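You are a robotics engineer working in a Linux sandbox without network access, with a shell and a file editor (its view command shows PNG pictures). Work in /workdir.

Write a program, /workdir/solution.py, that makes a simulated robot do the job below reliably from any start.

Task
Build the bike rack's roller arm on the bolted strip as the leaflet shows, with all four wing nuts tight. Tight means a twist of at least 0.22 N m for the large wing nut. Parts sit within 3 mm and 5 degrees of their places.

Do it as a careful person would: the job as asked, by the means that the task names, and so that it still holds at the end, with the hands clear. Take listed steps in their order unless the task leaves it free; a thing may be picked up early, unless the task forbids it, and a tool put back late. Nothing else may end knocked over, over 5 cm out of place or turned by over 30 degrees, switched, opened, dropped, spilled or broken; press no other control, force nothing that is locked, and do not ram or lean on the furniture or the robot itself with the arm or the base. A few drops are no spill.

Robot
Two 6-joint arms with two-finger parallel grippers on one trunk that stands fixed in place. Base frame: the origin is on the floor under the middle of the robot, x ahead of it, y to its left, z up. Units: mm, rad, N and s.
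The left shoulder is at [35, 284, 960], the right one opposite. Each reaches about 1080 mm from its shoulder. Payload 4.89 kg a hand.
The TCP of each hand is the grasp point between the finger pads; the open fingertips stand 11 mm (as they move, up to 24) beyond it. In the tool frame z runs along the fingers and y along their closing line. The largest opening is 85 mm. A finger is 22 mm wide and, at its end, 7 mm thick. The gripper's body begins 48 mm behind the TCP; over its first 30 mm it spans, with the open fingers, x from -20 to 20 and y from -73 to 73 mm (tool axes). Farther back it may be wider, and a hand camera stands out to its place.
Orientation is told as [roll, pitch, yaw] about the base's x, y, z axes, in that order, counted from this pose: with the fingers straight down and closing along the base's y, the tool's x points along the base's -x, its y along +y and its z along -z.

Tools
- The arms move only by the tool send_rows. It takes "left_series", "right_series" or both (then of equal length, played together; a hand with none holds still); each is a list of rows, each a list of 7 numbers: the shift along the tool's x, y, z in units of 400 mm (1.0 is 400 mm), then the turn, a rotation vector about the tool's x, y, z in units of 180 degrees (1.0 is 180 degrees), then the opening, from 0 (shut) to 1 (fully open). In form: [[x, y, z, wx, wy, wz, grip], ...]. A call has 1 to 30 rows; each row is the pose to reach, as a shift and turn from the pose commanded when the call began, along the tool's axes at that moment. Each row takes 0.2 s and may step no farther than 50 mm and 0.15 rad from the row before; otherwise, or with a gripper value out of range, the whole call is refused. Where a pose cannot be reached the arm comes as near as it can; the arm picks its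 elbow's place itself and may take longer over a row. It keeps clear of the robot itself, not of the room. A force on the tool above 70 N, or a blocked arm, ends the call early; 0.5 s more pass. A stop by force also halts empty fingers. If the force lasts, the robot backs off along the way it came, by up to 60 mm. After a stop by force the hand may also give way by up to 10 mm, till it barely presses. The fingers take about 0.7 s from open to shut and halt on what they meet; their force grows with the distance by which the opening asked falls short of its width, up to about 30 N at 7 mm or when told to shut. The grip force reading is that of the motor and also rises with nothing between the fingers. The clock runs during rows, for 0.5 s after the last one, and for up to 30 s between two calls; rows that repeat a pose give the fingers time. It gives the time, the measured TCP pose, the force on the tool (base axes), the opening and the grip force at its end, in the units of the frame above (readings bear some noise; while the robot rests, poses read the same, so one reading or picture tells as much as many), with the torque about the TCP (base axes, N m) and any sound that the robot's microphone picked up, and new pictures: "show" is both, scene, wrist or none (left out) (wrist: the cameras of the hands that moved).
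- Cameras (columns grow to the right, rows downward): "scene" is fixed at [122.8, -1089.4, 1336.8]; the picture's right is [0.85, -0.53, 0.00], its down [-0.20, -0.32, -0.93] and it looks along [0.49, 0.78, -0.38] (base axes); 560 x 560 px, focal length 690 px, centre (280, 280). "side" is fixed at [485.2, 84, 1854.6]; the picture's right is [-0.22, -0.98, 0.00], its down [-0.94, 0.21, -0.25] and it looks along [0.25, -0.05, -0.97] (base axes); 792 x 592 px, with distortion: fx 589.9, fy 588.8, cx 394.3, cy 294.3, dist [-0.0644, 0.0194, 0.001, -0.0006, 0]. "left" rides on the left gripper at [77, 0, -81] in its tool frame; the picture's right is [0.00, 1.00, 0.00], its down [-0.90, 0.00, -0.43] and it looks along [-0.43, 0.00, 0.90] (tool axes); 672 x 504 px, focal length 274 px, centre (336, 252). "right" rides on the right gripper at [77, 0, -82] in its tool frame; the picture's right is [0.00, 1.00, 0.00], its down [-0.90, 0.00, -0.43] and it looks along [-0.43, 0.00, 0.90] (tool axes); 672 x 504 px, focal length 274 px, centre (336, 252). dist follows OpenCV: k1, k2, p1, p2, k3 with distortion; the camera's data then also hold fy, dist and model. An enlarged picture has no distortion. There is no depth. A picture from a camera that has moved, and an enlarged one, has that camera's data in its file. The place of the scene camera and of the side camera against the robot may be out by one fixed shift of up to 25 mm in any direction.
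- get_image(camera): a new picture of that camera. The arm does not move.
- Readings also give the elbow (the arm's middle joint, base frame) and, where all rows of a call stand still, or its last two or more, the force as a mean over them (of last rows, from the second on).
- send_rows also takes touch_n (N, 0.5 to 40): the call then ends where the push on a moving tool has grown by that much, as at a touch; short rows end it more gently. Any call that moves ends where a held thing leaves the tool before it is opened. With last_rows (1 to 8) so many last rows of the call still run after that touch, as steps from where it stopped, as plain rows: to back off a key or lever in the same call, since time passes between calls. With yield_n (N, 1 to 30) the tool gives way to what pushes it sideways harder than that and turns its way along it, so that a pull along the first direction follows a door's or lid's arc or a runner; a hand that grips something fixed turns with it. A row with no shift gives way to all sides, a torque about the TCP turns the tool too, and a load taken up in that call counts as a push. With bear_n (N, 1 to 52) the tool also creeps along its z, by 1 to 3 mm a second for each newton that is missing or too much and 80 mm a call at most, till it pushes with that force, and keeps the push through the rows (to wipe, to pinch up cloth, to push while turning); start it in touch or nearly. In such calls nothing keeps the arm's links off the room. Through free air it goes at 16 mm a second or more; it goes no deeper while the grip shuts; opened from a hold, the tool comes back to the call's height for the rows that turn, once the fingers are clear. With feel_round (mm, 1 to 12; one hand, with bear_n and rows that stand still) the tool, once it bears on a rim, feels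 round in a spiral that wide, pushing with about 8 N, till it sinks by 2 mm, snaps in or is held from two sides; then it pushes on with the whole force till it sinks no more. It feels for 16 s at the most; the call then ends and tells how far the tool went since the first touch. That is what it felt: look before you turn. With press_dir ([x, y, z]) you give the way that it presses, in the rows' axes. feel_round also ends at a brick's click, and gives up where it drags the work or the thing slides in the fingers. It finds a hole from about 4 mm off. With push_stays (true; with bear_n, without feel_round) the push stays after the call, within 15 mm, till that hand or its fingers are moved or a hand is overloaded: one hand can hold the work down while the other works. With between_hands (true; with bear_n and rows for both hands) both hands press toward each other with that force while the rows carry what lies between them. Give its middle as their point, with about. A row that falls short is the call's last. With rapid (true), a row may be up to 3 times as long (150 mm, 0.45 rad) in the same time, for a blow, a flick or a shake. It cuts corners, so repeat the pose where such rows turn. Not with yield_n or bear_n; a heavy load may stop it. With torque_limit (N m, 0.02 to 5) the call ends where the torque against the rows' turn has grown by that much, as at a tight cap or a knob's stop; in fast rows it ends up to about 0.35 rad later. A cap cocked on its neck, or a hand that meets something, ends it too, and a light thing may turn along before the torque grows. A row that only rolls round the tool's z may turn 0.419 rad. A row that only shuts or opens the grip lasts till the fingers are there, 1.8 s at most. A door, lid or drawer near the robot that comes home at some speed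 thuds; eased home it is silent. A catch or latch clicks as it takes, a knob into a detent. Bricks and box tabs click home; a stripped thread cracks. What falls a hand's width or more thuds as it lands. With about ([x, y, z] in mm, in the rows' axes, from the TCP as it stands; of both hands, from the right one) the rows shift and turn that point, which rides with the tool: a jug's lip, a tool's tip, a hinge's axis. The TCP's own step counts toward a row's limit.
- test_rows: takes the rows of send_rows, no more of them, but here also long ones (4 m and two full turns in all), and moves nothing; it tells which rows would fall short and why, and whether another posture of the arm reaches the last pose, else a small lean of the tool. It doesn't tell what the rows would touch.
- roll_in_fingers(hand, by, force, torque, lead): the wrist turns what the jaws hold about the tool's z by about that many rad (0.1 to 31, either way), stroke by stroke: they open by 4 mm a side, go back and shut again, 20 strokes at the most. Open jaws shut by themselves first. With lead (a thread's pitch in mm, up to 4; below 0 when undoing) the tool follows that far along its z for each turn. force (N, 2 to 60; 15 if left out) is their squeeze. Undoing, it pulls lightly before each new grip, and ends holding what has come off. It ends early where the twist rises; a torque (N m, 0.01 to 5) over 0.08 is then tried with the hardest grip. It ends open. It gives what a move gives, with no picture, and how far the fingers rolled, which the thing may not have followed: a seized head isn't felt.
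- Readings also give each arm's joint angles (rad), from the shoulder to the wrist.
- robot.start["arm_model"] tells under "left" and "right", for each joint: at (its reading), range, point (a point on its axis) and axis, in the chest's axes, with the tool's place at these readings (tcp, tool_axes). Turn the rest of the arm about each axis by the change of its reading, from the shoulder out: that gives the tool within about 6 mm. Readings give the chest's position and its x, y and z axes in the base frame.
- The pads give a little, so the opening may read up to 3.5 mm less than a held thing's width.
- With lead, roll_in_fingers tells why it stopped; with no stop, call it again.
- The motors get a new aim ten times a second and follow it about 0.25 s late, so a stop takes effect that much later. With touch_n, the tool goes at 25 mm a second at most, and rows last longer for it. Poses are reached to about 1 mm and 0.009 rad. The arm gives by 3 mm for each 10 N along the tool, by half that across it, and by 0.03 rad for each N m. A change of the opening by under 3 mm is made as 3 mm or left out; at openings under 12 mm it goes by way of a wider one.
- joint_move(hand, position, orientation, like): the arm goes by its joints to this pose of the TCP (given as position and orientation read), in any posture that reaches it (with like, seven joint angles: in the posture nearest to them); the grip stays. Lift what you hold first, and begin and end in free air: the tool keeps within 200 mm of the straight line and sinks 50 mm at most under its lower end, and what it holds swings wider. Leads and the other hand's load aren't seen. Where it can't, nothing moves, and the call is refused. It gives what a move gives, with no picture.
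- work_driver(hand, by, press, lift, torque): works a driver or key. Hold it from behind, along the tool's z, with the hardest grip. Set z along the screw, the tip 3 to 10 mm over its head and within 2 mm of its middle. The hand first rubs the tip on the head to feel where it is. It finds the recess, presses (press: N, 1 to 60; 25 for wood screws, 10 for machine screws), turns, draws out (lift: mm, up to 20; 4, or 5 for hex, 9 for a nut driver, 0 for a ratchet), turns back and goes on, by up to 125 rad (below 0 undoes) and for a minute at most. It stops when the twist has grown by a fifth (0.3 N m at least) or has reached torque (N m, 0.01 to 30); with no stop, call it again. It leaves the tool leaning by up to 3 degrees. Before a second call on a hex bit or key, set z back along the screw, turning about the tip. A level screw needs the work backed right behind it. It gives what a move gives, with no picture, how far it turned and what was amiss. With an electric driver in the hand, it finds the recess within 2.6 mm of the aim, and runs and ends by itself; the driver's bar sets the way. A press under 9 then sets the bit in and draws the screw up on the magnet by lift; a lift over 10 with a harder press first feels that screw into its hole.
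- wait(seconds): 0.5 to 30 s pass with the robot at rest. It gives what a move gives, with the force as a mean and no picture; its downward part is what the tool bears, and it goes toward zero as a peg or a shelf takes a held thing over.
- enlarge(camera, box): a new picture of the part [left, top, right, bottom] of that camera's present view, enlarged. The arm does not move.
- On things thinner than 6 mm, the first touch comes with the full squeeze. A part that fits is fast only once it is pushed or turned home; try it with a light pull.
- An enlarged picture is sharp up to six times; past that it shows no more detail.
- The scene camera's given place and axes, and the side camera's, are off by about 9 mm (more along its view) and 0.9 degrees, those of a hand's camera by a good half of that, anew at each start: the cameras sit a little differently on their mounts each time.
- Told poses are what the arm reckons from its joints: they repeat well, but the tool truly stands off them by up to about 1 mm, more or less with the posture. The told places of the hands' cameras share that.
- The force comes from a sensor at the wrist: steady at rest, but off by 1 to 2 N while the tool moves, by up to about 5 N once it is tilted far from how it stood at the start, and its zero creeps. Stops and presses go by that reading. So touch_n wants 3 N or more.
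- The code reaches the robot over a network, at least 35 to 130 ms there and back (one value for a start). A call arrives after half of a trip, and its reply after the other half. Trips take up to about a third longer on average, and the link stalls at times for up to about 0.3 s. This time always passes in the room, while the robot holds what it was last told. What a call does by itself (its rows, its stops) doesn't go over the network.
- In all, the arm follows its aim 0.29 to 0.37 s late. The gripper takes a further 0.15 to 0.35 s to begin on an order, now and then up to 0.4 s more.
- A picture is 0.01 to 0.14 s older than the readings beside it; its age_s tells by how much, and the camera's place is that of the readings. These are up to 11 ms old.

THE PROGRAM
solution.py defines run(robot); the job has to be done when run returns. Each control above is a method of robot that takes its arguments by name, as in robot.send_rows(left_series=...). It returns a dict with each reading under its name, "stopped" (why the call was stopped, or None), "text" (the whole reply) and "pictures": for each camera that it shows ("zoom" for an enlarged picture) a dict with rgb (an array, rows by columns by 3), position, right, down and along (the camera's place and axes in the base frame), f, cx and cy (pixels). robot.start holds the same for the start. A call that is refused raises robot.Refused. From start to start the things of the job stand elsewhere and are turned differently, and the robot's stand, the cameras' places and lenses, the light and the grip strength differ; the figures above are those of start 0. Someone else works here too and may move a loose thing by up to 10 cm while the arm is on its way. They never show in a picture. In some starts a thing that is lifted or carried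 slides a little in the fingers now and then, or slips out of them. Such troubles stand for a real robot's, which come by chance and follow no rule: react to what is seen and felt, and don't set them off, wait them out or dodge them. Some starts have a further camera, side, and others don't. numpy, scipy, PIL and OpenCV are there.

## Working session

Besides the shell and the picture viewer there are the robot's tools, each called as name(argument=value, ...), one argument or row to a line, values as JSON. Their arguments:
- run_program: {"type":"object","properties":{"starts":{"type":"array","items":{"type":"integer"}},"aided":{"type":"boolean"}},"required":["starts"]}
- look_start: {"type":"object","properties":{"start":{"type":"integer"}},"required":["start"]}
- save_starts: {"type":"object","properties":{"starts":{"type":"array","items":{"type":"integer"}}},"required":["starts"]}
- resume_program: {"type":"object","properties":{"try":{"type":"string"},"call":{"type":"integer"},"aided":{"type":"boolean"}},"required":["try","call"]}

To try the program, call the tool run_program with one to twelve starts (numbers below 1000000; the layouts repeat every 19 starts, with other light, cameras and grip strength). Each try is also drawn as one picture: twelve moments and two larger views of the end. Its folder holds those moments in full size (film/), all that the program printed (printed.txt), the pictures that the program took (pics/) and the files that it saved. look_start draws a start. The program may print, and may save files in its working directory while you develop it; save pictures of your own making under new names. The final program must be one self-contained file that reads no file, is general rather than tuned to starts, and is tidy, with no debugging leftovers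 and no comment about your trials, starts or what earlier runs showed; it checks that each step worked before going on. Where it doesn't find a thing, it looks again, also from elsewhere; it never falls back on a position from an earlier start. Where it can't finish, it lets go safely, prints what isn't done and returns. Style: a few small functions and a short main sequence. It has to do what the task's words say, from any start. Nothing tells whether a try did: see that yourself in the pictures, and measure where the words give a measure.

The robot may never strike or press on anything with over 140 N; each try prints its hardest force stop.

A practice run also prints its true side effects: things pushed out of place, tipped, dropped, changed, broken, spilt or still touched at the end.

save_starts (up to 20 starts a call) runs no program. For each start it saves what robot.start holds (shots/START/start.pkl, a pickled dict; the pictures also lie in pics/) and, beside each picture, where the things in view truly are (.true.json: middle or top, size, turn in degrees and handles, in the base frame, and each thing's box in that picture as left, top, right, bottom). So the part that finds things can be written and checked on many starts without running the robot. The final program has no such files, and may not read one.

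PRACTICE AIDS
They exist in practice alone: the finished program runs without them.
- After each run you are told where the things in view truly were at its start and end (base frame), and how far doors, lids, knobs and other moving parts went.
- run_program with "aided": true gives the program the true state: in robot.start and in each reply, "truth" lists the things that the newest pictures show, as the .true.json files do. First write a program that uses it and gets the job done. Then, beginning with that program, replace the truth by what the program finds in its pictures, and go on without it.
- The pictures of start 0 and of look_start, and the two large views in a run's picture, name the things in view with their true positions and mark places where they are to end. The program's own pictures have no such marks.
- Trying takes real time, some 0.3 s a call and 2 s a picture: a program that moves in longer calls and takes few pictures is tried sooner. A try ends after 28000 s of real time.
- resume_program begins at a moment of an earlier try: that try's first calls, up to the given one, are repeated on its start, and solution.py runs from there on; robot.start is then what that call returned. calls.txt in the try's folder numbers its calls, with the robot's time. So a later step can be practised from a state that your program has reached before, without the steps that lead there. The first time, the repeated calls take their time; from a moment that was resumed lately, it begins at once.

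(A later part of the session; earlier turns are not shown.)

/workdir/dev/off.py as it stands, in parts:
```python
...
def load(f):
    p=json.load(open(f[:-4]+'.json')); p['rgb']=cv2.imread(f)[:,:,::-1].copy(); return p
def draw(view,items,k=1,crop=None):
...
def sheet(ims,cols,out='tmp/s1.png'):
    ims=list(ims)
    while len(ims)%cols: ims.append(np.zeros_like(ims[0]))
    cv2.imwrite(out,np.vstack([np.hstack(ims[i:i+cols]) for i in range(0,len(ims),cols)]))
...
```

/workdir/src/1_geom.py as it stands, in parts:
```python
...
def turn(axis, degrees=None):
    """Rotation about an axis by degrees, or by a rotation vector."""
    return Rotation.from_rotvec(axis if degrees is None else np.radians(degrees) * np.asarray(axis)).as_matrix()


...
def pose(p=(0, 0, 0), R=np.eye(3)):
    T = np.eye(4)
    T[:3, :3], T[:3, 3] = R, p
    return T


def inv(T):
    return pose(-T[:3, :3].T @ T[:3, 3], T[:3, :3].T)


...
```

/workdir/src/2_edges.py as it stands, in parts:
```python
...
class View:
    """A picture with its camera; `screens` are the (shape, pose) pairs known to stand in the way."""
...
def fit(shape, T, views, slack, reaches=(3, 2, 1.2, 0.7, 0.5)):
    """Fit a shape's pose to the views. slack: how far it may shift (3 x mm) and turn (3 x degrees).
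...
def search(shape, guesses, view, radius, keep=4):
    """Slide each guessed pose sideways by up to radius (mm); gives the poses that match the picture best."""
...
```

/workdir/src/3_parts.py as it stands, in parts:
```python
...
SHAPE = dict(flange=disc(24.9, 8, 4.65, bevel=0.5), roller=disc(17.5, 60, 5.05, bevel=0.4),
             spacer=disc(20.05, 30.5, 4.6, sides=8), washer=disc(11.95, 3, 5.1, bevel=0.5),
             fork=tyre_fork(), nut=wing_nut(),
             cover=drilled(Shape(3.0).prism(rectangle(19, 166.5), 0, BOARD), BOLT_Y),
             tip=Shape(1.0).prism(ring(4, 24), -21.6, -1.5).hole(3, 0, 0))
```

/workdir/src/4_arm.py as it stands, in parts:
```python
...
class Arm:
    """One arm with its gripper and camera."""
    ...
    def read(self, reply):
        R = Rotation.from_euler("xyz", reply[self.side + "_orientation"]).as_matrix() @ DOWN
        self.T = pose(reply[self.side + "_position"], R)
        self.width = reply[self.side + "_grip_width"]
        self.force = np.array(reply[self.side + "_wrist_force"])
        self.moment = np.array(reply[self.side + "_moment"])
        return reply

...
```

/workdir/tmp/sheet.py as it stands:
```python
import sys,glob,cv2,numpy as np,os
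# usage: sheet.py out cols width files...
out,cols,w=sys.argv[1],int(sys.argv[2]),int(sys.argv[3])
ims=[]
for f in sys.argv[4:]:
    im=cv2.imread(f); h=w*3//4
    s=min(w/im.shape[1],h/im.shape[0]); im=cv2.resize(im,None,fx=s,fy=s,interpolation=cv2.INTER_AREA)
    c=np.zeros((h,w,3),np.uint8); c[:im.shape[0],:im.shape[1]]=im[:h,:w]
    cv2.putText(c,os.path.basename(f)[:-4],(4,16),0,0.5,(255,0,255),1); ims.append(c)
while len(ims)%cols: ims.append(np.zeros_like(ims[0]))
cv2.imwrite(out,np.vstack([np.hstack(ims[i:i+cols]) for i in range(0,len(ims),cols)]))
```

resume_program(
  try="runs/007_start5",
  call=34,
)

```text
start 5: the program ran to its end; ended at 144 s after 41 calls; force stops 0; side effects: none; picture: runs/009_start5/film.png
truly, at the start (base frame, mm): tyre flange middle [499.0, 384.0, 756.0], turned 123.0 degrees; tyre flange middle [528.0, 81.0, 756.0], turned -171.0 degrees; oiled roller middle [649.0, 167.0, 782.0], turned 37.0 degrees; tyre flange middle [674.0, 358.0, 756.0], turned -166.0 degrees; tyre flange middle [523.0, 284.0, 756.0], turned 11.0 degrees; oiled roller middle [614.0, 98.0, 782.0], turned 26.0 degrees; short spacer middle [510.0, -184.0, 767.0], turned -59.0 degrees; short spacer middle [801.0, -414.0, 767.0], turned -45.0 degrees; short spacer middle [523.0, -476.0, 767.0], turned 87.0 degrees; short spacer middle [587.0, -492.0, 767.0], turned 56.0 degrees; tyre fork middle [742.0, 265.0, 771.0], turned -90.0 degrees; cover strip middle [770.0, -65.0, 771.0], turned -90.0 degrees; wide washer middle [670.0, -300.0, 765.0], turned -90.0 degrees; wide washer middle [670.0, -355.0, 765.0], turned -90.0 degrees; wide washer middle [670.0, -410.0, 765.0], turned -90.0 degrees; wide washer middle [670.0, -465.0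, 765.0], turned -90.0 degrees
truly, at the end (base frame, mm): tyre flange middle [499.0, 384.0, 756.0], turned 123.0 degrees; tyre flange middle [528.0, 81.0, 756.0], turned -171.0 degrees; oiled roller middle [649.0, 167.0, 782.0], turned 37.0 degrees; tyre flange middle [674.0, 358.0, 756.0], turned -166.0 degrees; tyre flange middle [523.0, 284.0, 756.0], turned 11.0 degrees; oiled roller middle [614.0, 98.0, 782.0], turned 26.0 degrees; short spacer middle [510.0, -184.0, 767.0], turned -59.0 degrees; short spacer middle [801.0, -414.0, 767.0], turned -45.0 degrees; short spacer middle [523.0, -476.0, 767.0], turned 87.0 degrees; short spacer middle [587.0, -492.0, 767.0], turned 56.0 degrees; tyre fork middle [742.0, 265.0, 771.0], turned -90.0 degrees; cover strip middle [770.0, -65.0, 771.0], turned -90.0 degrees; wide washer middle [670.0, -300.0, 765.0], turned -90.0 degrees; wide washer middle [670.0, -355.0, 765.0], turned -90.0 degrees; wide washer middle [670.0, -410.0, 765.0], turned -90.0 degrees; wide washer middle [670.0, -465.0, 765.0], turned -90.0 degrees
[537.92 -81.12 751.18] -127.40787172723967 0.7321656234474345
down [537.6 -81.6 779. ] tw -59 w 29.6 F [-0.4  0.7 -0.5] M [-0.03 -0.06  0.03] 
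[537.61 -80.46 751.16] -127.20681542256357 0.7086517857099933
pre [ 0.62  0.72 27.85]
shut [537.6 -81.6 779. ] tw -59 w 16.7 F [-0.5  0.5 -0.2] M [-0.02 -0.11  0.02] 
bolt [ 668.44 -110.07  869.94] 0.7969578145135766
in hand [-1.76  0.12 27.93] 0.7810212757489593
[ 670.32 -110.02  897.86]
above [ 670.3 -109.9  899.2] tw 160 w 16.7 F [-1.   0.2 -0.7] M [ 0.   -0.15  0.02] 
touch [ 670.6 -110.2  896. ] tw 160 w 16.7 F [-0.6  0.7 -0.1] M [-0.08  0.04  0.04] stopped in row 8 (right hand): the force on the tool changed by as much as was asked; the commanded pose now lies on the row's line, as far along as t
turn [ 670.8 -110.7  895.7] tw 54 w 16.7 F [-2.  -2.6  5.1] M [-0.01  0.05  0.04] 
turn [ 670.4 -109.3  895.3] tw -52 w 16.7 F [-1.1  2.6  4.5] M [-0.08 -0.05  0.05] 
turn [ 670.8 -109.8  894.9] tw -158 w 16.7 F [-1.3  2.8  4.3] M [-0.07 -0.06  0.04] 
pull [ 670.7 -109.8  895.4] tw -158 w 16.7 F [ 0.   0.6 -3.4] M [-0.06 -0.03  0.01] 
back [ 670.8 -109.5  894.8] tw -158 w 16.7 F [-2.   2.7  8. ] M [-0.11 -0.05  0.  ] 
regrip [ 670.8 -110.3  891.1] tw 22 w 16.7 F [-1.   1.3  0.3] M [ 0.09 -0.05  0.02] 
turn [ 671.2 -110.1  890.5] tw -158 w 16.7 F [-1.8  1.3  0.5] M [0.01 0.06 0.05] 
116.6
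regrip [ 671.1 -109.8  890.7] tw 22 w 16.7 F [-0.8  0.4 -0.2] M [ 0.07 -0.05  0.02] 
turn [ 670.8 -110.2  890.1] tw -158 w 16.7 F [-1.9  0.5 -0.1] M [0.06 0.05 0.05] 
125.0
regrip [ 670.8 -110.2  890.1] tw 22 w 16.7 F [-0.8  1.1  0. ] M [ 0.   -0.07 -0.01] 
turn [ 670.8 -110.1  889.5] tw -158 w 16.7 F [-1.2  0.1 -0.6] M [ 0.04 -0.09  0.05] 
133.6
regrip [ 670.6 -110.1  889.5] tw 22 w 16.7 F [-0.6  0.4  0.5] M [-0.06 -0.13  0.02] 
turn [ 671.  -110.1  888.9] tw -158 w 16.7 F [-2.   1.2  0.4] M [-0.04  0.03  0.05] 
142.0
[ 0.33 -1.13 -5.59] 0.6238418650333944
[ 0.42 -1.02 -6.41] 0.6696973870532107
[ 0.47 -0.97 -6.42] 0.6980479624031234
```

```bash
cd /workdir; f=($(ls runs/009_start5/pics/*.png | tail -n 4)); python3 tmp/sheet.py tmp/s1.png 4 450 ${f[@]}
```

```text
(no output)
```

View /workdir/tmp/s1.png

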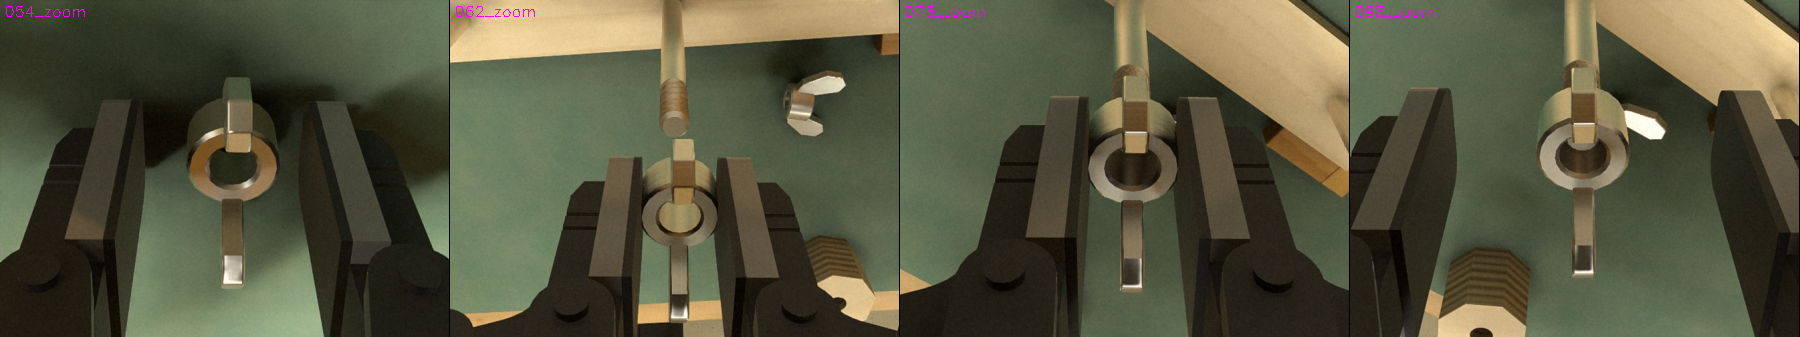

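```bash
cd /workdir
cat > dev/t1.py <<'E'
exec(open('dev/off.py').read())
import pickle
class F: start=pickle.load(open('/workdir/shots/5/start.pkl','rb'))
A=Arm(F,'right'); M=np.load('tmp/M5_21.npy'); print(A.eye)
ims=[]
for f in ['009_start5/pics/054','009_start5/pics/062','009_start5/pics/073','009_start5/pics/098']:
    v=View(load(f'runs/{f}_zoom.png'),M); T=v.told@inv(A.eye)
    for z in (28,26,24):
      N,s=max((fit(SHAPE['nut'],N,[v],[2,2,sl,.5,.5,8]) for sl in (0.01,) for N in search(SHAPE['nut'],[T@pose([0,0,z],turn(X,180)@turn(Z,90+a)) for a in (-10,0,10)],v,3)),key=lambda t:t[1])
      print(f,T[:3,3],(inv(T)@N)[:3,3],round(s,2))
      if z==28: ims.append(draw(v,[(SHAPE['nut'],N)],1,440))
sheet(ims,4)
E
python3 dev/t1.py
```

```text
[[  0.    -0.9   -0.43  78.3 ]
 [  1.     0.    -0.     0.3 ]
 [  0.    -0.43   0.9  -81.4 ]
 [  0.     0.     0.     1.  ]]
009_start5/pics/054 [537.27 -83.01 779.01] [ 1.15  2.1  28.02] 0.71
009_start5/pics/054 [537.27 -83.01 779.01] [ 2.4   1.96 26.02] 0.69
009_start5/pics/054 [537.27 -83.01 779.01] [ 3.36  1.86 24.02] 0.64
009_start5/pics/062 [ 666.29 -110.33  922.13] [ 1.22  0.31 27.99] 0.76
009_start5/pics/062 [ 666.29 -110.33  922.13] [ 2.4   0.35 25.99] 0.7
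009_start5/pics/062 [ 666.29 -110.33  922.13] [ 3.43  0.41 23.98] 0.64
009_start5/pics/073 [ 668.28 -110.49  894.99] [ 1.04  0.32 27.99] 0.77
009_start5/pics/073 [ 668.28 -110.49  894.99] [ 1.99  0.32 25.99] 0.7
009_start5/pics/073 [ 668.28 -110.49  894.99] [ 3.28  0.28 23.98] 0.65
009_start5/pics/098 [ 668.43 -111.31  889.15] [-2.01  0.05 28.01] 0.66
009_start5/pics/098 [ 668.43 -111.31  889.15] [ 0.3   0.13 26.  ] 0.67
009_start5/pics/098 [ 668.43 -111.31  889.15] [ 1.76 -0.11 23.99] 0.67
```

View /workdir/tmp/s1.png

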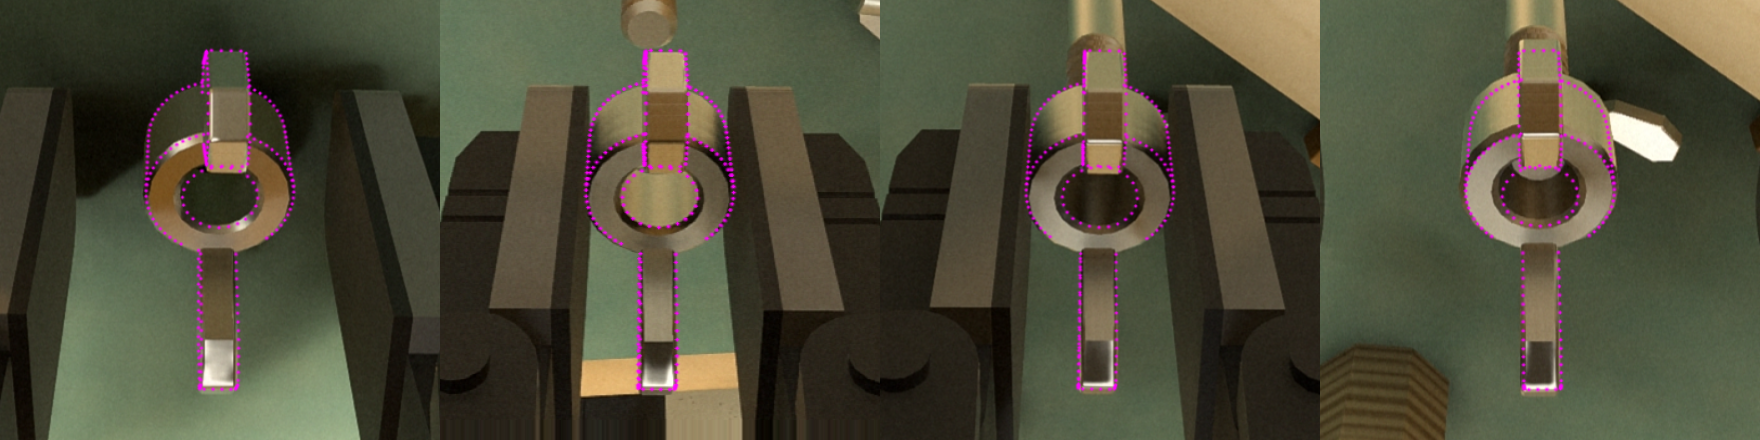

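```bash
cd /workdir; ls; ls dev src tmp runs
```

```text
dev
pics
runs
shots
solution.py
src
start0
tmp
dev:
ba.py
ba2.py
base0.py
cal5.py
e1.py
e2.py
e3.py
e4.py
e5.py
geo1.py
geo2.py
hack.py
mk.sh
off.py
rect.py
t1.py

runs:
002_start0
003_start5
004_start5
005_start5
006_start5
007_start5
008_start5
009_start5

src:
1_geom.py
2_edges.py
3_parts.py
4_arm.py

tmp:
M5_0.npy
M5_21.npy
cal5_0.npy
cal5_21.npy
m_scene_0.png
m_scene_1.png
m_side_0.png
m_side_1.png
m_side_2.png
mont.py
s1.png
s2.png
sheet.py
tab.py
```

```bash
cd /workdir; cat src/1_geom.py src/2_edges.py src/3_parts.py src/4_arm.py
```

```text
import itertools

import cv2
import numpy as np
from scipy.optimize import least_squares
from scipy.spatial.transform import Rotation

# ---------------------------------------------------------------- poses (4 x 4, mm)

X, Y, Z = np.eye(3)


def unit(v):
    return v / np.linalg.norm(v, axis=-1, keepdims=True)


def turn(axis, degrees=None):
    """Rotation about an axis by degrees, or by a rotation vector."""
    return Rotation.from_rotvec(axis if degrees is None else np.radians(degrees) * np.asarray(axis)).as_matrix()


def rotvec(R):
    return Rotation.from_matrix(R).as_rotvec()


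def swing(a, b):
    """The shortest rotation that takes direction a to direction b."""
    return Rotation.align_vectors([b], [a])[0].as_matrix()


def pose(p=(0, 0, 0), R=np.eye(3)):
    T = np.eye(4)
    T[:3, :3], T[:3, 3] = R, p
    return T


def inv(T):
    return pose(-T[:3, :3].T @ T[:3, 3], T[:3, :3].T)


def apply(T, points):
    return np.asarray(points, float) @ T[:3, :3].T + T[:3, 3]


def shifted(T, by):
    return pose(T[:3, 3] + by, T[:3, :3])


def heading(v):
    return np.degrees(np.arctan2(v[1], v[0]))


def lean_of(T):
    return np.degrees(np.arccos(np.clip(abs(T[2, 2]), 0, 1)))


# ---------------------------------------------------------------- edge models and their fit to pictures

def ring(radius, n=40, at=(0, 0)):
    a = (np.arange(n) + 0.5) * 2 * np.pi / n
    return np.c_[np.cos(a), np.sin(a)] * radius + at


def rectangle(dx, dy):
    return np.array([[dx, -dy], [dx, dy], [-dx, dy], [-dx, -dy]], float)


def mirrored(half):
    """A whole outline from its half on the side of positive y."""
    half = np.array(half, float)
    return np.vstack([half, [(x, -y) for x, y in half[::-1] if y]])


class Shape:
    """A body made of prisms: points along its edges, and its convex pieces."""

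    def __init__(self, step=1.5):
        self.step, self.hulls, self.corners = step, [], []
        self.edges = np.zeros((0, 13))  # point, tangent, both face normals, seen only in outline

    def edge(self, a, b, n1, n2, T, smooth=False):
        n = max(1, round(np.linalg.norm(b - a) / self.step))
        points = apply(T, a + (b - a) * (np.arange(n)[:, None] + 0.5) / n)
        rest = np.r_[T[:3, :3] @ unit(b - a), T[:3, :3] @ n1, T[:3, :3] @ n2, smooth]
        self.edges = np.vstack([self.edges, np.c_[points, np.tile(rest, (n, 1))]])

    def prism(self, outline, z0, z1, T=np.eye(4), convex=True, bevel=0.0):
        flat = np.c_[outline, np.zeros(len(outline))]
        following = np.roll(flat, -1, 0)
        normals = unit(np.cross(following - flat, Z))
        for a, b, n, before in zip(flat, following, normals, np.roll(normals, 1, 0)):
            self.edge(a + (z1 - bevel) * Z, b + (z1 - bevel) * Z, n, Z, T)
            self.edge(a + (z0 + bevel) * Z, b + (z0 + bevel) * Z, n, -Z, T)
            self.edge(a + (z0 + bevel) * Z, a + (z1 - bevel) * Z, n, before, T, smooth=True)
        self.corners.append(apply(T, np.vstack([flat + z0 * Z, flat + z1 * Z])))
        if convex:
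            N = np.vstack([normals, Z, -Z]) @ T[:3, :3].T
            self.hulls.append((N, np.r_[(normals * flat).sum(1), z1, -z0] + N @ T[:3, 3]))
        return self

    def hole(self, radius, z0, z1, at=(0, 0)):
        rim = np.c_[ring(radius, 24, at), np.zeros(24)]
        for a, b in zip(rim, np.roll(rim, -1, 0)):
            self.edge(a + z1 * Z, b + z1 * Z, Z, Z, np.eye(4))
            self.edge(a + z0 * Z, b + z0 * Z, -Z, -Z, np.eye(4))
        return self

    def hides(self, points, eye, margin):
        """Which points lie behind the body, grown by margin, as seen from eye."""
        hidden = np.zeros(len(points), bool)
        for N, d in self.hulls:
            rate, room = (eye - points) @ N.T, d + margin - points @ N.T
            t = room / np.where(abs(rate) < 1e-9, 1e-9, rate)
            hidden |= np.where(rate < 0, t, 0).max(1).clip(0) < np.where(rate >= 0, t, 1).min(1)
        return hidden


class View:
    """A picture with its camera; `screens` are the (shape, pose) pairs known to stand in the way."""

    def __init__(self, picture, mount=np.eye(4), screens=()):
        axes = Rotation.from_matrix(np.c_[picture["right"], picture["down"], picture["along"]]).as_matrix()
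        self.told = pose(picture["position"], axes)
        self.T, self.screens = self.told @ mount, screens
        self.f, self.centre = picture["f"], np.array([picture["cx"], picture["cy"]]) - 0.5
        self.rgb = np.asarray(picture["rgb"], np.float32)[..., :3]
        self.tone = np.sqrt(cv2.GaussianBlur(self.rgb, (0, 0), 0.8) + 8)

    def project(self, points):
        q = apply(inv(self.T), points)
        return q[..., :2] / np.maximum(q[..., 2:], 1) * self.f + self.centre

    def inside(self, uv, border=3):
        return ((uv > border) & (uv < np.array(self.rgb.shape[1::-1]) - 1 - border)).all(-1)

    def sample(self, image, uv):
        uv = uv.astype(np.float32)
        return cv2.remap(image, uv[..., 0], uv[..., 1], cv2.INTER_LINEAR, borderMode=cv2.BORDER_REPLICATE)

    def screened(self, points, margin=1.0):
        hidden = ~self.inside(self.project(points))
        for shape, T in self.screens:
            hidden |= shape.hides(apply(inv(T), points), apply(inv(T), self.T[:3, 3]), margin)
        return hidden

    def visible_edges(self, shape, T):
        """The shape's edge points that can be seen, their pixels and the normals there."""
        eye, e = apply(inv(T), self.T[:3, 3]), shape.edges
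        front1, front2 = (((eye - e[:, :3]) * e[:, k:k + 3]).sum(1) > 0 for k in (6, 9))
        e = e[np.where(e[:, 12] > 0, front1 ^ front2, front1 | front2)]
        e = e[~shape.hides(e[:, :3], eye, -0.25) & ~self.screened(apply(T, e[:, :3]))]
        uv = self.project(apply(T, e[:, :3]))
        along = unit(self.project(apply(T, e[:, :3] + 0.1 * e[:, 3:6])) - uv + 1e-9)
        return e[:, :3], uv, along[:, ::-1] * [1, -1]

    def find_edges(self, shape, T, reach):
        """For each visible edge point the best edge in the picture within reach (mm).

        Gives the points, the pixels found, the normals, the edges' clearness (0 to 1) and pixels per mm."""
        points, uv, normal = self.visible_edges(shape, T)
        if not len(points):
            return points, uv, normal, np.zeros(0), 1.0
        scale = self.f / np.median(apply(inv(self.T) @ T, points)[:, 2])
        span = max(reach * scale, 1.5)
        s = np.arange(-int(span) - 2, int(span) + 3)
        line = uv[:, None] + s[None, :, None] * normal[:, None]
        profile = sum(self.sample(self.tone, line + k * normal[:, None, ::-1] * [1, -1]) for k in (-2, 0, 2)) / 3
        slope = np.linalg.norm(profile[:, 2:] - profile[:, :-2], axis=2)
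        left, mid, right, s = slope[:, :-2], slope[:, 1:-1], slope[:, 2:], s[2:-2]
        clear = np.where((mid >= left) & (mid > right), mid ** 2 / (mid ** 2 + 0.5 ** 2), 0)
        best = (clear * np.exp(-(s / span) ** 2)).argmax(1)
        a, b, c, clear = (v[np.arange(len(best)), best] for v in (left, mid, right, clear))
        offset = s[best] + np.clip(0.5 * (c - a) / np.maximum(2 * b - a - c, 1e-6), -0.5, 0.5)
        return points, uv + offset[:, None] * normal, normal, clear, scale


def misfit(view, T, found):
    """Distances (mm) of the model's points from the edges found for them."""
    points, uv, normal, _, scale = found
    return ((view.project(apply(T, points)) - uv) * normal).sum(1) / scale


def nudged(T, x):
    return pose(T[:3, 3] + x[:3], turn(x[3:]) @ T[:3, :3])


def fit(shape, T, views, slack, reaches=(3, 2, 1.2, 0.7, 0.5)):
    """Fit a shape's pose to the views. slack: how far it may shift (3 x mm) and turn (3 x degrees).

    Gives the pose and the share of the shape's edges that the pictures bear out."""
    sigma, x = np.r_[slack[:3], np.radians(slack[3:])] + 1e-6, np.zeros(6)
    steps, share = np.diag([0.1] * 3 + [0.002] * 3), 0.0
    for reach in reaches:
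        found = [view.find_edges(shape, nudged(T, x), reach) for view in views]
        clear = np.concatenate([f[3] for f in found])
        if len(clear) < 12:
            return T, 0.0

        def errors(at):
            return np.concatenate([misfit(v, nudged(T, at), f) for v, f in zip(views, found)])

        e = errors(x)
        J = np.stack([(errors(x + d) - e) / d.sum() for d in steps], 1)
        dx = np.zeros(6)
        for width in (1, 0.5, 0.3):
            w = clear / (1 + ((e + J @ dx) / (width * reach)) ** 2) ** 2 / (0.5 * reach) ** 2
            dx = -np.linalg.solve(J.T * w @ J + np.diag(sigma ** -2), J.T * w @ e + x / sigma ** 2)
        x += dx
        tolerance = max(0.25, 0.7 / min(f[4] for f in found if len(f[0])))
        share = np.mean(clear * np.exp(-0.5 * ((e + J @ dx) / tolerance) ** 2))
    return nudged(T, x), share


def search(shape, guesses, view, radius, keep=4):
    """Slide each guessed pose sideways by up to radius (mm); gives the poses that match the picture best."""
    middle = guesses[0][:3, 3]
    scale = view.f / apply(inv(view.T), middle)[2]
    k = min(1.0, 1.5 / scale)
    tone = cv2.GaussianBlur(cv2.resize(view.tone, None, fx=k, fy=k, interpolation=cv2.INTER_AREA), (0, 0), 0.6)
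    g = (cv2.Sobel(tone, cv2.CV_32F, 1, 0) + 1j * cv2.Sobel(tone, cv2.CV_32F, 0, 1)) / 4
    field = (g * g).sum(2) / ((abs(g) ** 2).sum(2) + 0.7 ** 2)
    field = cv2.GaussianBlur(np.dstack([field.real, field.imag]).astype(np.float32), (0, 0), 1.2)
    ticks = np.arange(-radius, radius + 0.1, 1.2)
    shifts = np.array([(x, y, 0) for x in ticks for y in ticks if np.hypot(x, y) <= radius + 0.6])
    ranked = []
    for T in guesses:
        _, uv, normal = view.visible_edges(shape, T)
        if len(uv) < 12:
            continue
        some = slice(None, None, max(1, len(uv) // 80))
        uv, doubled = uv[some], (normal[some] @ [1, 1j]) ** 2
        centre = apply(T, np.vstack(shape.corners).mean(0))
        moved = uv + (view.project(centre + shifts) - view.project(centre))[:, None]
        seen = view.sample(field, (moved + 0.5) * k - 0.5)
        match = (seen[..., 0] * doubled.real + seen[..., 1] * doubled.imag).mean(1)
        ranked.append((match.max(), shifted(T, shifts[match.argmax()])))
    return [T for _, T in sorted(ranked, key=lambda entry: -entry[0])[:keep]]


# ---------------------------------------------------------------- the kit

BOLT_Y = (141.5, 45.0, -45.0, -141.5)  # along the strip
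BOLT_TOP, BOARD, PITCH = 119.3, 15.0, 1.25
WING = [(7.7, 2.9), (12.9, 4.6), (19.7, 13.2), (19.7, 20.35), (15.85, 23.2), (11.6, 21.7), (6.5, 10.0)]
FORK = [(18.8, 66), (-30, 66), (-84.8, 54), (-84.8, 36), (-40, 28), (-22.4, 14), (-19.2, 0)]
HEIGHT = dict(flange=8.0, roller=60.0, spacer=30.5, fork=BOARD, cover=BOARD, washer=3.0, nut=23.2)


def disc(radius, height, hole, sides=40, bevel=0.0):
    return Shape().prism(ring(radius, sides), 0, height, bevel=bevel).hole(hole, 0, height)


def drilled(shape, ys):
    for y in ys:
        shape.hole(4.7, 0, BOARD, (0, y))
    return shape


def wing_nut():
    shape = Shape(1.0).prism(ring(8.25, 32), 0, 11.7, bevel=0.6).hole(4.2, 0, 11.7)
    for s in (1, -1):
        shape.prism(WING, -2, 2, pose(R=np.c_[s * Y, Z, s * X]))
    return shape


def tyre_fork():
    shape = drilled(Shape(2.5).prism(mirrored(FORK), 0, BOARD, convex=False), BOLT_Y[1:3])
    prong = np.array([(-20, 20), *FORK[1:5]])
    for piece in (rectangle(19, 66), prong, prong[::-1] * [1, -1]):
        shape.hulls += Shape().prism(piece, 0, BOARD).hulls
    return shape


SHAPE = dict(flange=disc(24.9, 8, 4.65, bevel=0.5), roller=disc(17.5, 60, 5.05, bevel=0.4),
             spacer=disc(20.05, 30.5, 4.6, sides=8), washer=disc(11.95, 3, 5.1, bevel=0.5),
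             fork=tyre_fork(), nut=wing_nut(),
             cover=drilled(Shape(3.0).prism(rectangle(19, 166.5), 0, BOARD), BOLT_Y),
             tip=Shape(1.0).prism(ring(4, 24), -21.6, -1.5).hole(3, 0, 0))


# ---------------------------------------------------------------- the arms

FULL_OPENING = 85.0
DOWN = np.diag([-1.0, 1.0, -1.0])  # the tool's axes at roll, pitch and yaw zero
STRETCH_MARGIN = 6.0               # how far short of straight the arm stays
TWIST_LIMIT = 171.0                # the last joint's range, less a margin


def fingertip(opening):
    """How far the fingertips stand beyond the TCP."""
    return 24.3 - 57 * (1 - np.cos(np.arcsin((opening / 2 - 5.9) / 57)))


class Arm:
    """One arm with its gripper and camera."""

    def __init__(self, robot, side):
        self.robot, self.side = robot, side
        self.asked, self.mount = FULL_OPENING, np.eye(4)
        self.read(robot.start)
        camera = View(robot.start["pictures"][side])
        self.eye = inv(self.T) @ camera.told
        self.lens = camera.f, camera.centre + 0.5
        model = robot.start["arm_model"][side]
        points = np.array(model["point"]) + robot.start["chest position"]
        across = np.array(model["axis"][1])
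        self.shoulder, self.offset = points[0], (points[6] - points[0]) @ across
        links = np.diff(points[[0, 3, 4]], axis=0)
        self.length = np.linalg.norm(links - np.outer(links @ across, across), axis=1).sum()
        self.wrist = abs((points[6] - points[5]) @ model["axis"][5])
        self.hand = np.linalg.norm(np.cross(model["tcp"] - np.array(model["point"][5]), model["axis"][5]))

    def read(self, reply):
        R = Rotation.from_euler("xyz", reply[self.side + "_orientation"]).as_matrix() @ DOWN
        self.T = pose(reply[self.side + "_position"], R)
        self.width = reply[self.side + "_grip_width"]
        self.force = np.array(reply[self.side + "_wrist_force"])
        self.moment = np.array(reply[self.side + "_moment"])
        return reply

    def joints(self, p, z):
        """For a TCP and tool direction: the three wrist joints' places and the last joint's zero."""
        centre = p - self.hand * z
        out = (centre - self.shoulder)[:2]
        plane = np.arctan2(out[1], out[0]) - np.arcsin(np.clip(self.offset / np.linalg.norm(out), -1, 1))
        across = np.array([-np.sin(plane), np.cos(plane), 0])
        zero = unit(np.cross(z, across))
        bend = centre - self.wrist * zero
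        return np.array([centre, bend, bend - self.offset * across]), zero

    def twist(self, T):
        zero = self.joints(T[:3, 3], T[:3, 2])[1]
        return np.degrees(np.arctan2(np.cross(zero, T[:3, 0]) @ T[:3, 2], -zero @ T[:3, 0]))

    def tool_pose(self, p, z=-Z, twist=0.0):
        x = -turn(-z, twist) @ self.joints(np.asarray(p, float), z)[1]
        return pose(p, np.c_[x, np.cross(z, x), z])

    def spare_reach(self, T):
        first = self.joints(T[:3, 3], T[:3, 2])[0][2]
        return self.length - STRETCH_MARGIN - np.linalg.norm(first - self.shoulder)

    def reaches(self, T):
        return self.spare_reach(T) >= 0 and abs(self.twist(T)) <= TWIST_LIMIT

    def drawn_in(self, T):
        """The pose, drawn toward the shoulder as far as the reach demands."""
        for _ in range(20):
            if self.spare_reach(T) >= -1:
                break
            T = shifted(T, unit((self.shoulder - T[:3, 3]) * [1, 1, 0]) * (1 - self.spare_reach(T)))
        return T

    def between(self, A, B, step):
        """Poses from A to B that ease in and out and keep the last joint within its range."""
        tilt, a, b = rotvec(swing(A[:3, 2], B[:3, 2])), self.twist(A), self.twist(B)
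        n = int(1.5 * np.linalg.norm(B[:3, 3] - A[:3, 3]) / step) + 1
        while True:
            s = np.arange(1, n + 1) / n
            poses = [self.tool_pose(A[:3, 3] + k * (B - A)[:3, 3], turn(k * tilt) @ A[:3, 2], a + k * (b - a))
                     for k in s * s * (3 - 2 * s)]
            worst = max(np.linalg.norm(rotvec(P[:3, :3].T @ Q[:3, :3])) for P, Q in zip([A] + poses, poses))
            if worst < 0.125:
                return poses
            n = int(n * worst / 0.12) + 1

    def send(self, rows, **options):
        rows = [[*map(float, row), self.asked / FULL_OPENING] for row in rows]
        return self.read(self.robot.send_rows(**{self.side + "_series": rows}, **options))

    def follow(self, poses, **options):
        """Play the poses; gives why the arm stopped early, or None."""
        start = self.T
        while poses:
            steps = [inv(start) @ T for T in poses[:15 if len(poses) > 30 else 30]]
            rows = [np.r_[D[:3, 3] / 400, rotvec(D[:3, :3]) / np.pi] for D in steps]
            rows = list(itertools.takewhile(lambda row: np.linalg.norm(row[3:]) < 0.6, rows))
            stopped = self.send(rows, **options)["stopped"]
            if stopped:
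                return stopped
            start, poses = poses[len(rows) - 1], poses[len(rows):]
        return None

    def move(self, *targets, opening=None, step=45.0, **options):
        self.asked = self.asked if opening is None else float(np.clip(opening, 0, FULL_OPENING))
        poses = [self.T]
        for T in targets:
            poses += self.between(poses[-1], T, step)
        return self.follow(poses[1:] + poses[-1:] * (1 if options else 2), **options)

    def settle(self, T, within=0.2):
        for _ in range(3):
            D = inv(self.T) @ T
            if np.linalg.norm(D[:3, 3]) < within and np.linalg.norm(rotvec(D[:3, :3])) < 0.002:
                break
            self.move(T)

    def grip(self, opening):
        self.asked = float(np.clip(opening, 0, FULL_OPENING))
        self.send([np.zeros(6)] * 2)
        return self.width

    def look(self, target=None, size=None, screens=()):
        """A picture from the hand's camera, enlarged to show size (mm) about the target."""
        if target is None:
            reply = self.robot.get_image(camera=self.side)
            return View(reply["pictures"][self.side], self.mount, screens)
        f, centre = self.lens
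        q = apply(inv(self.T @ self.eye @ self.mount), target)
        half = centre * np.clip(0.5 * size * f * np.linalg.norm(q) / q[2] ** 2 / centre[1], 1 / 6, 1)
        middle = np.clip(centre + f * q[:2] / q[2], half, 2 * centre - half)
        box = [int(round(v)) for v in (*(middle - half), *(middle + half))]
        return View(self.robot.enlarge(camera=self.side, box=box)["pictures"]["zoom"], self.mount, screens)
```

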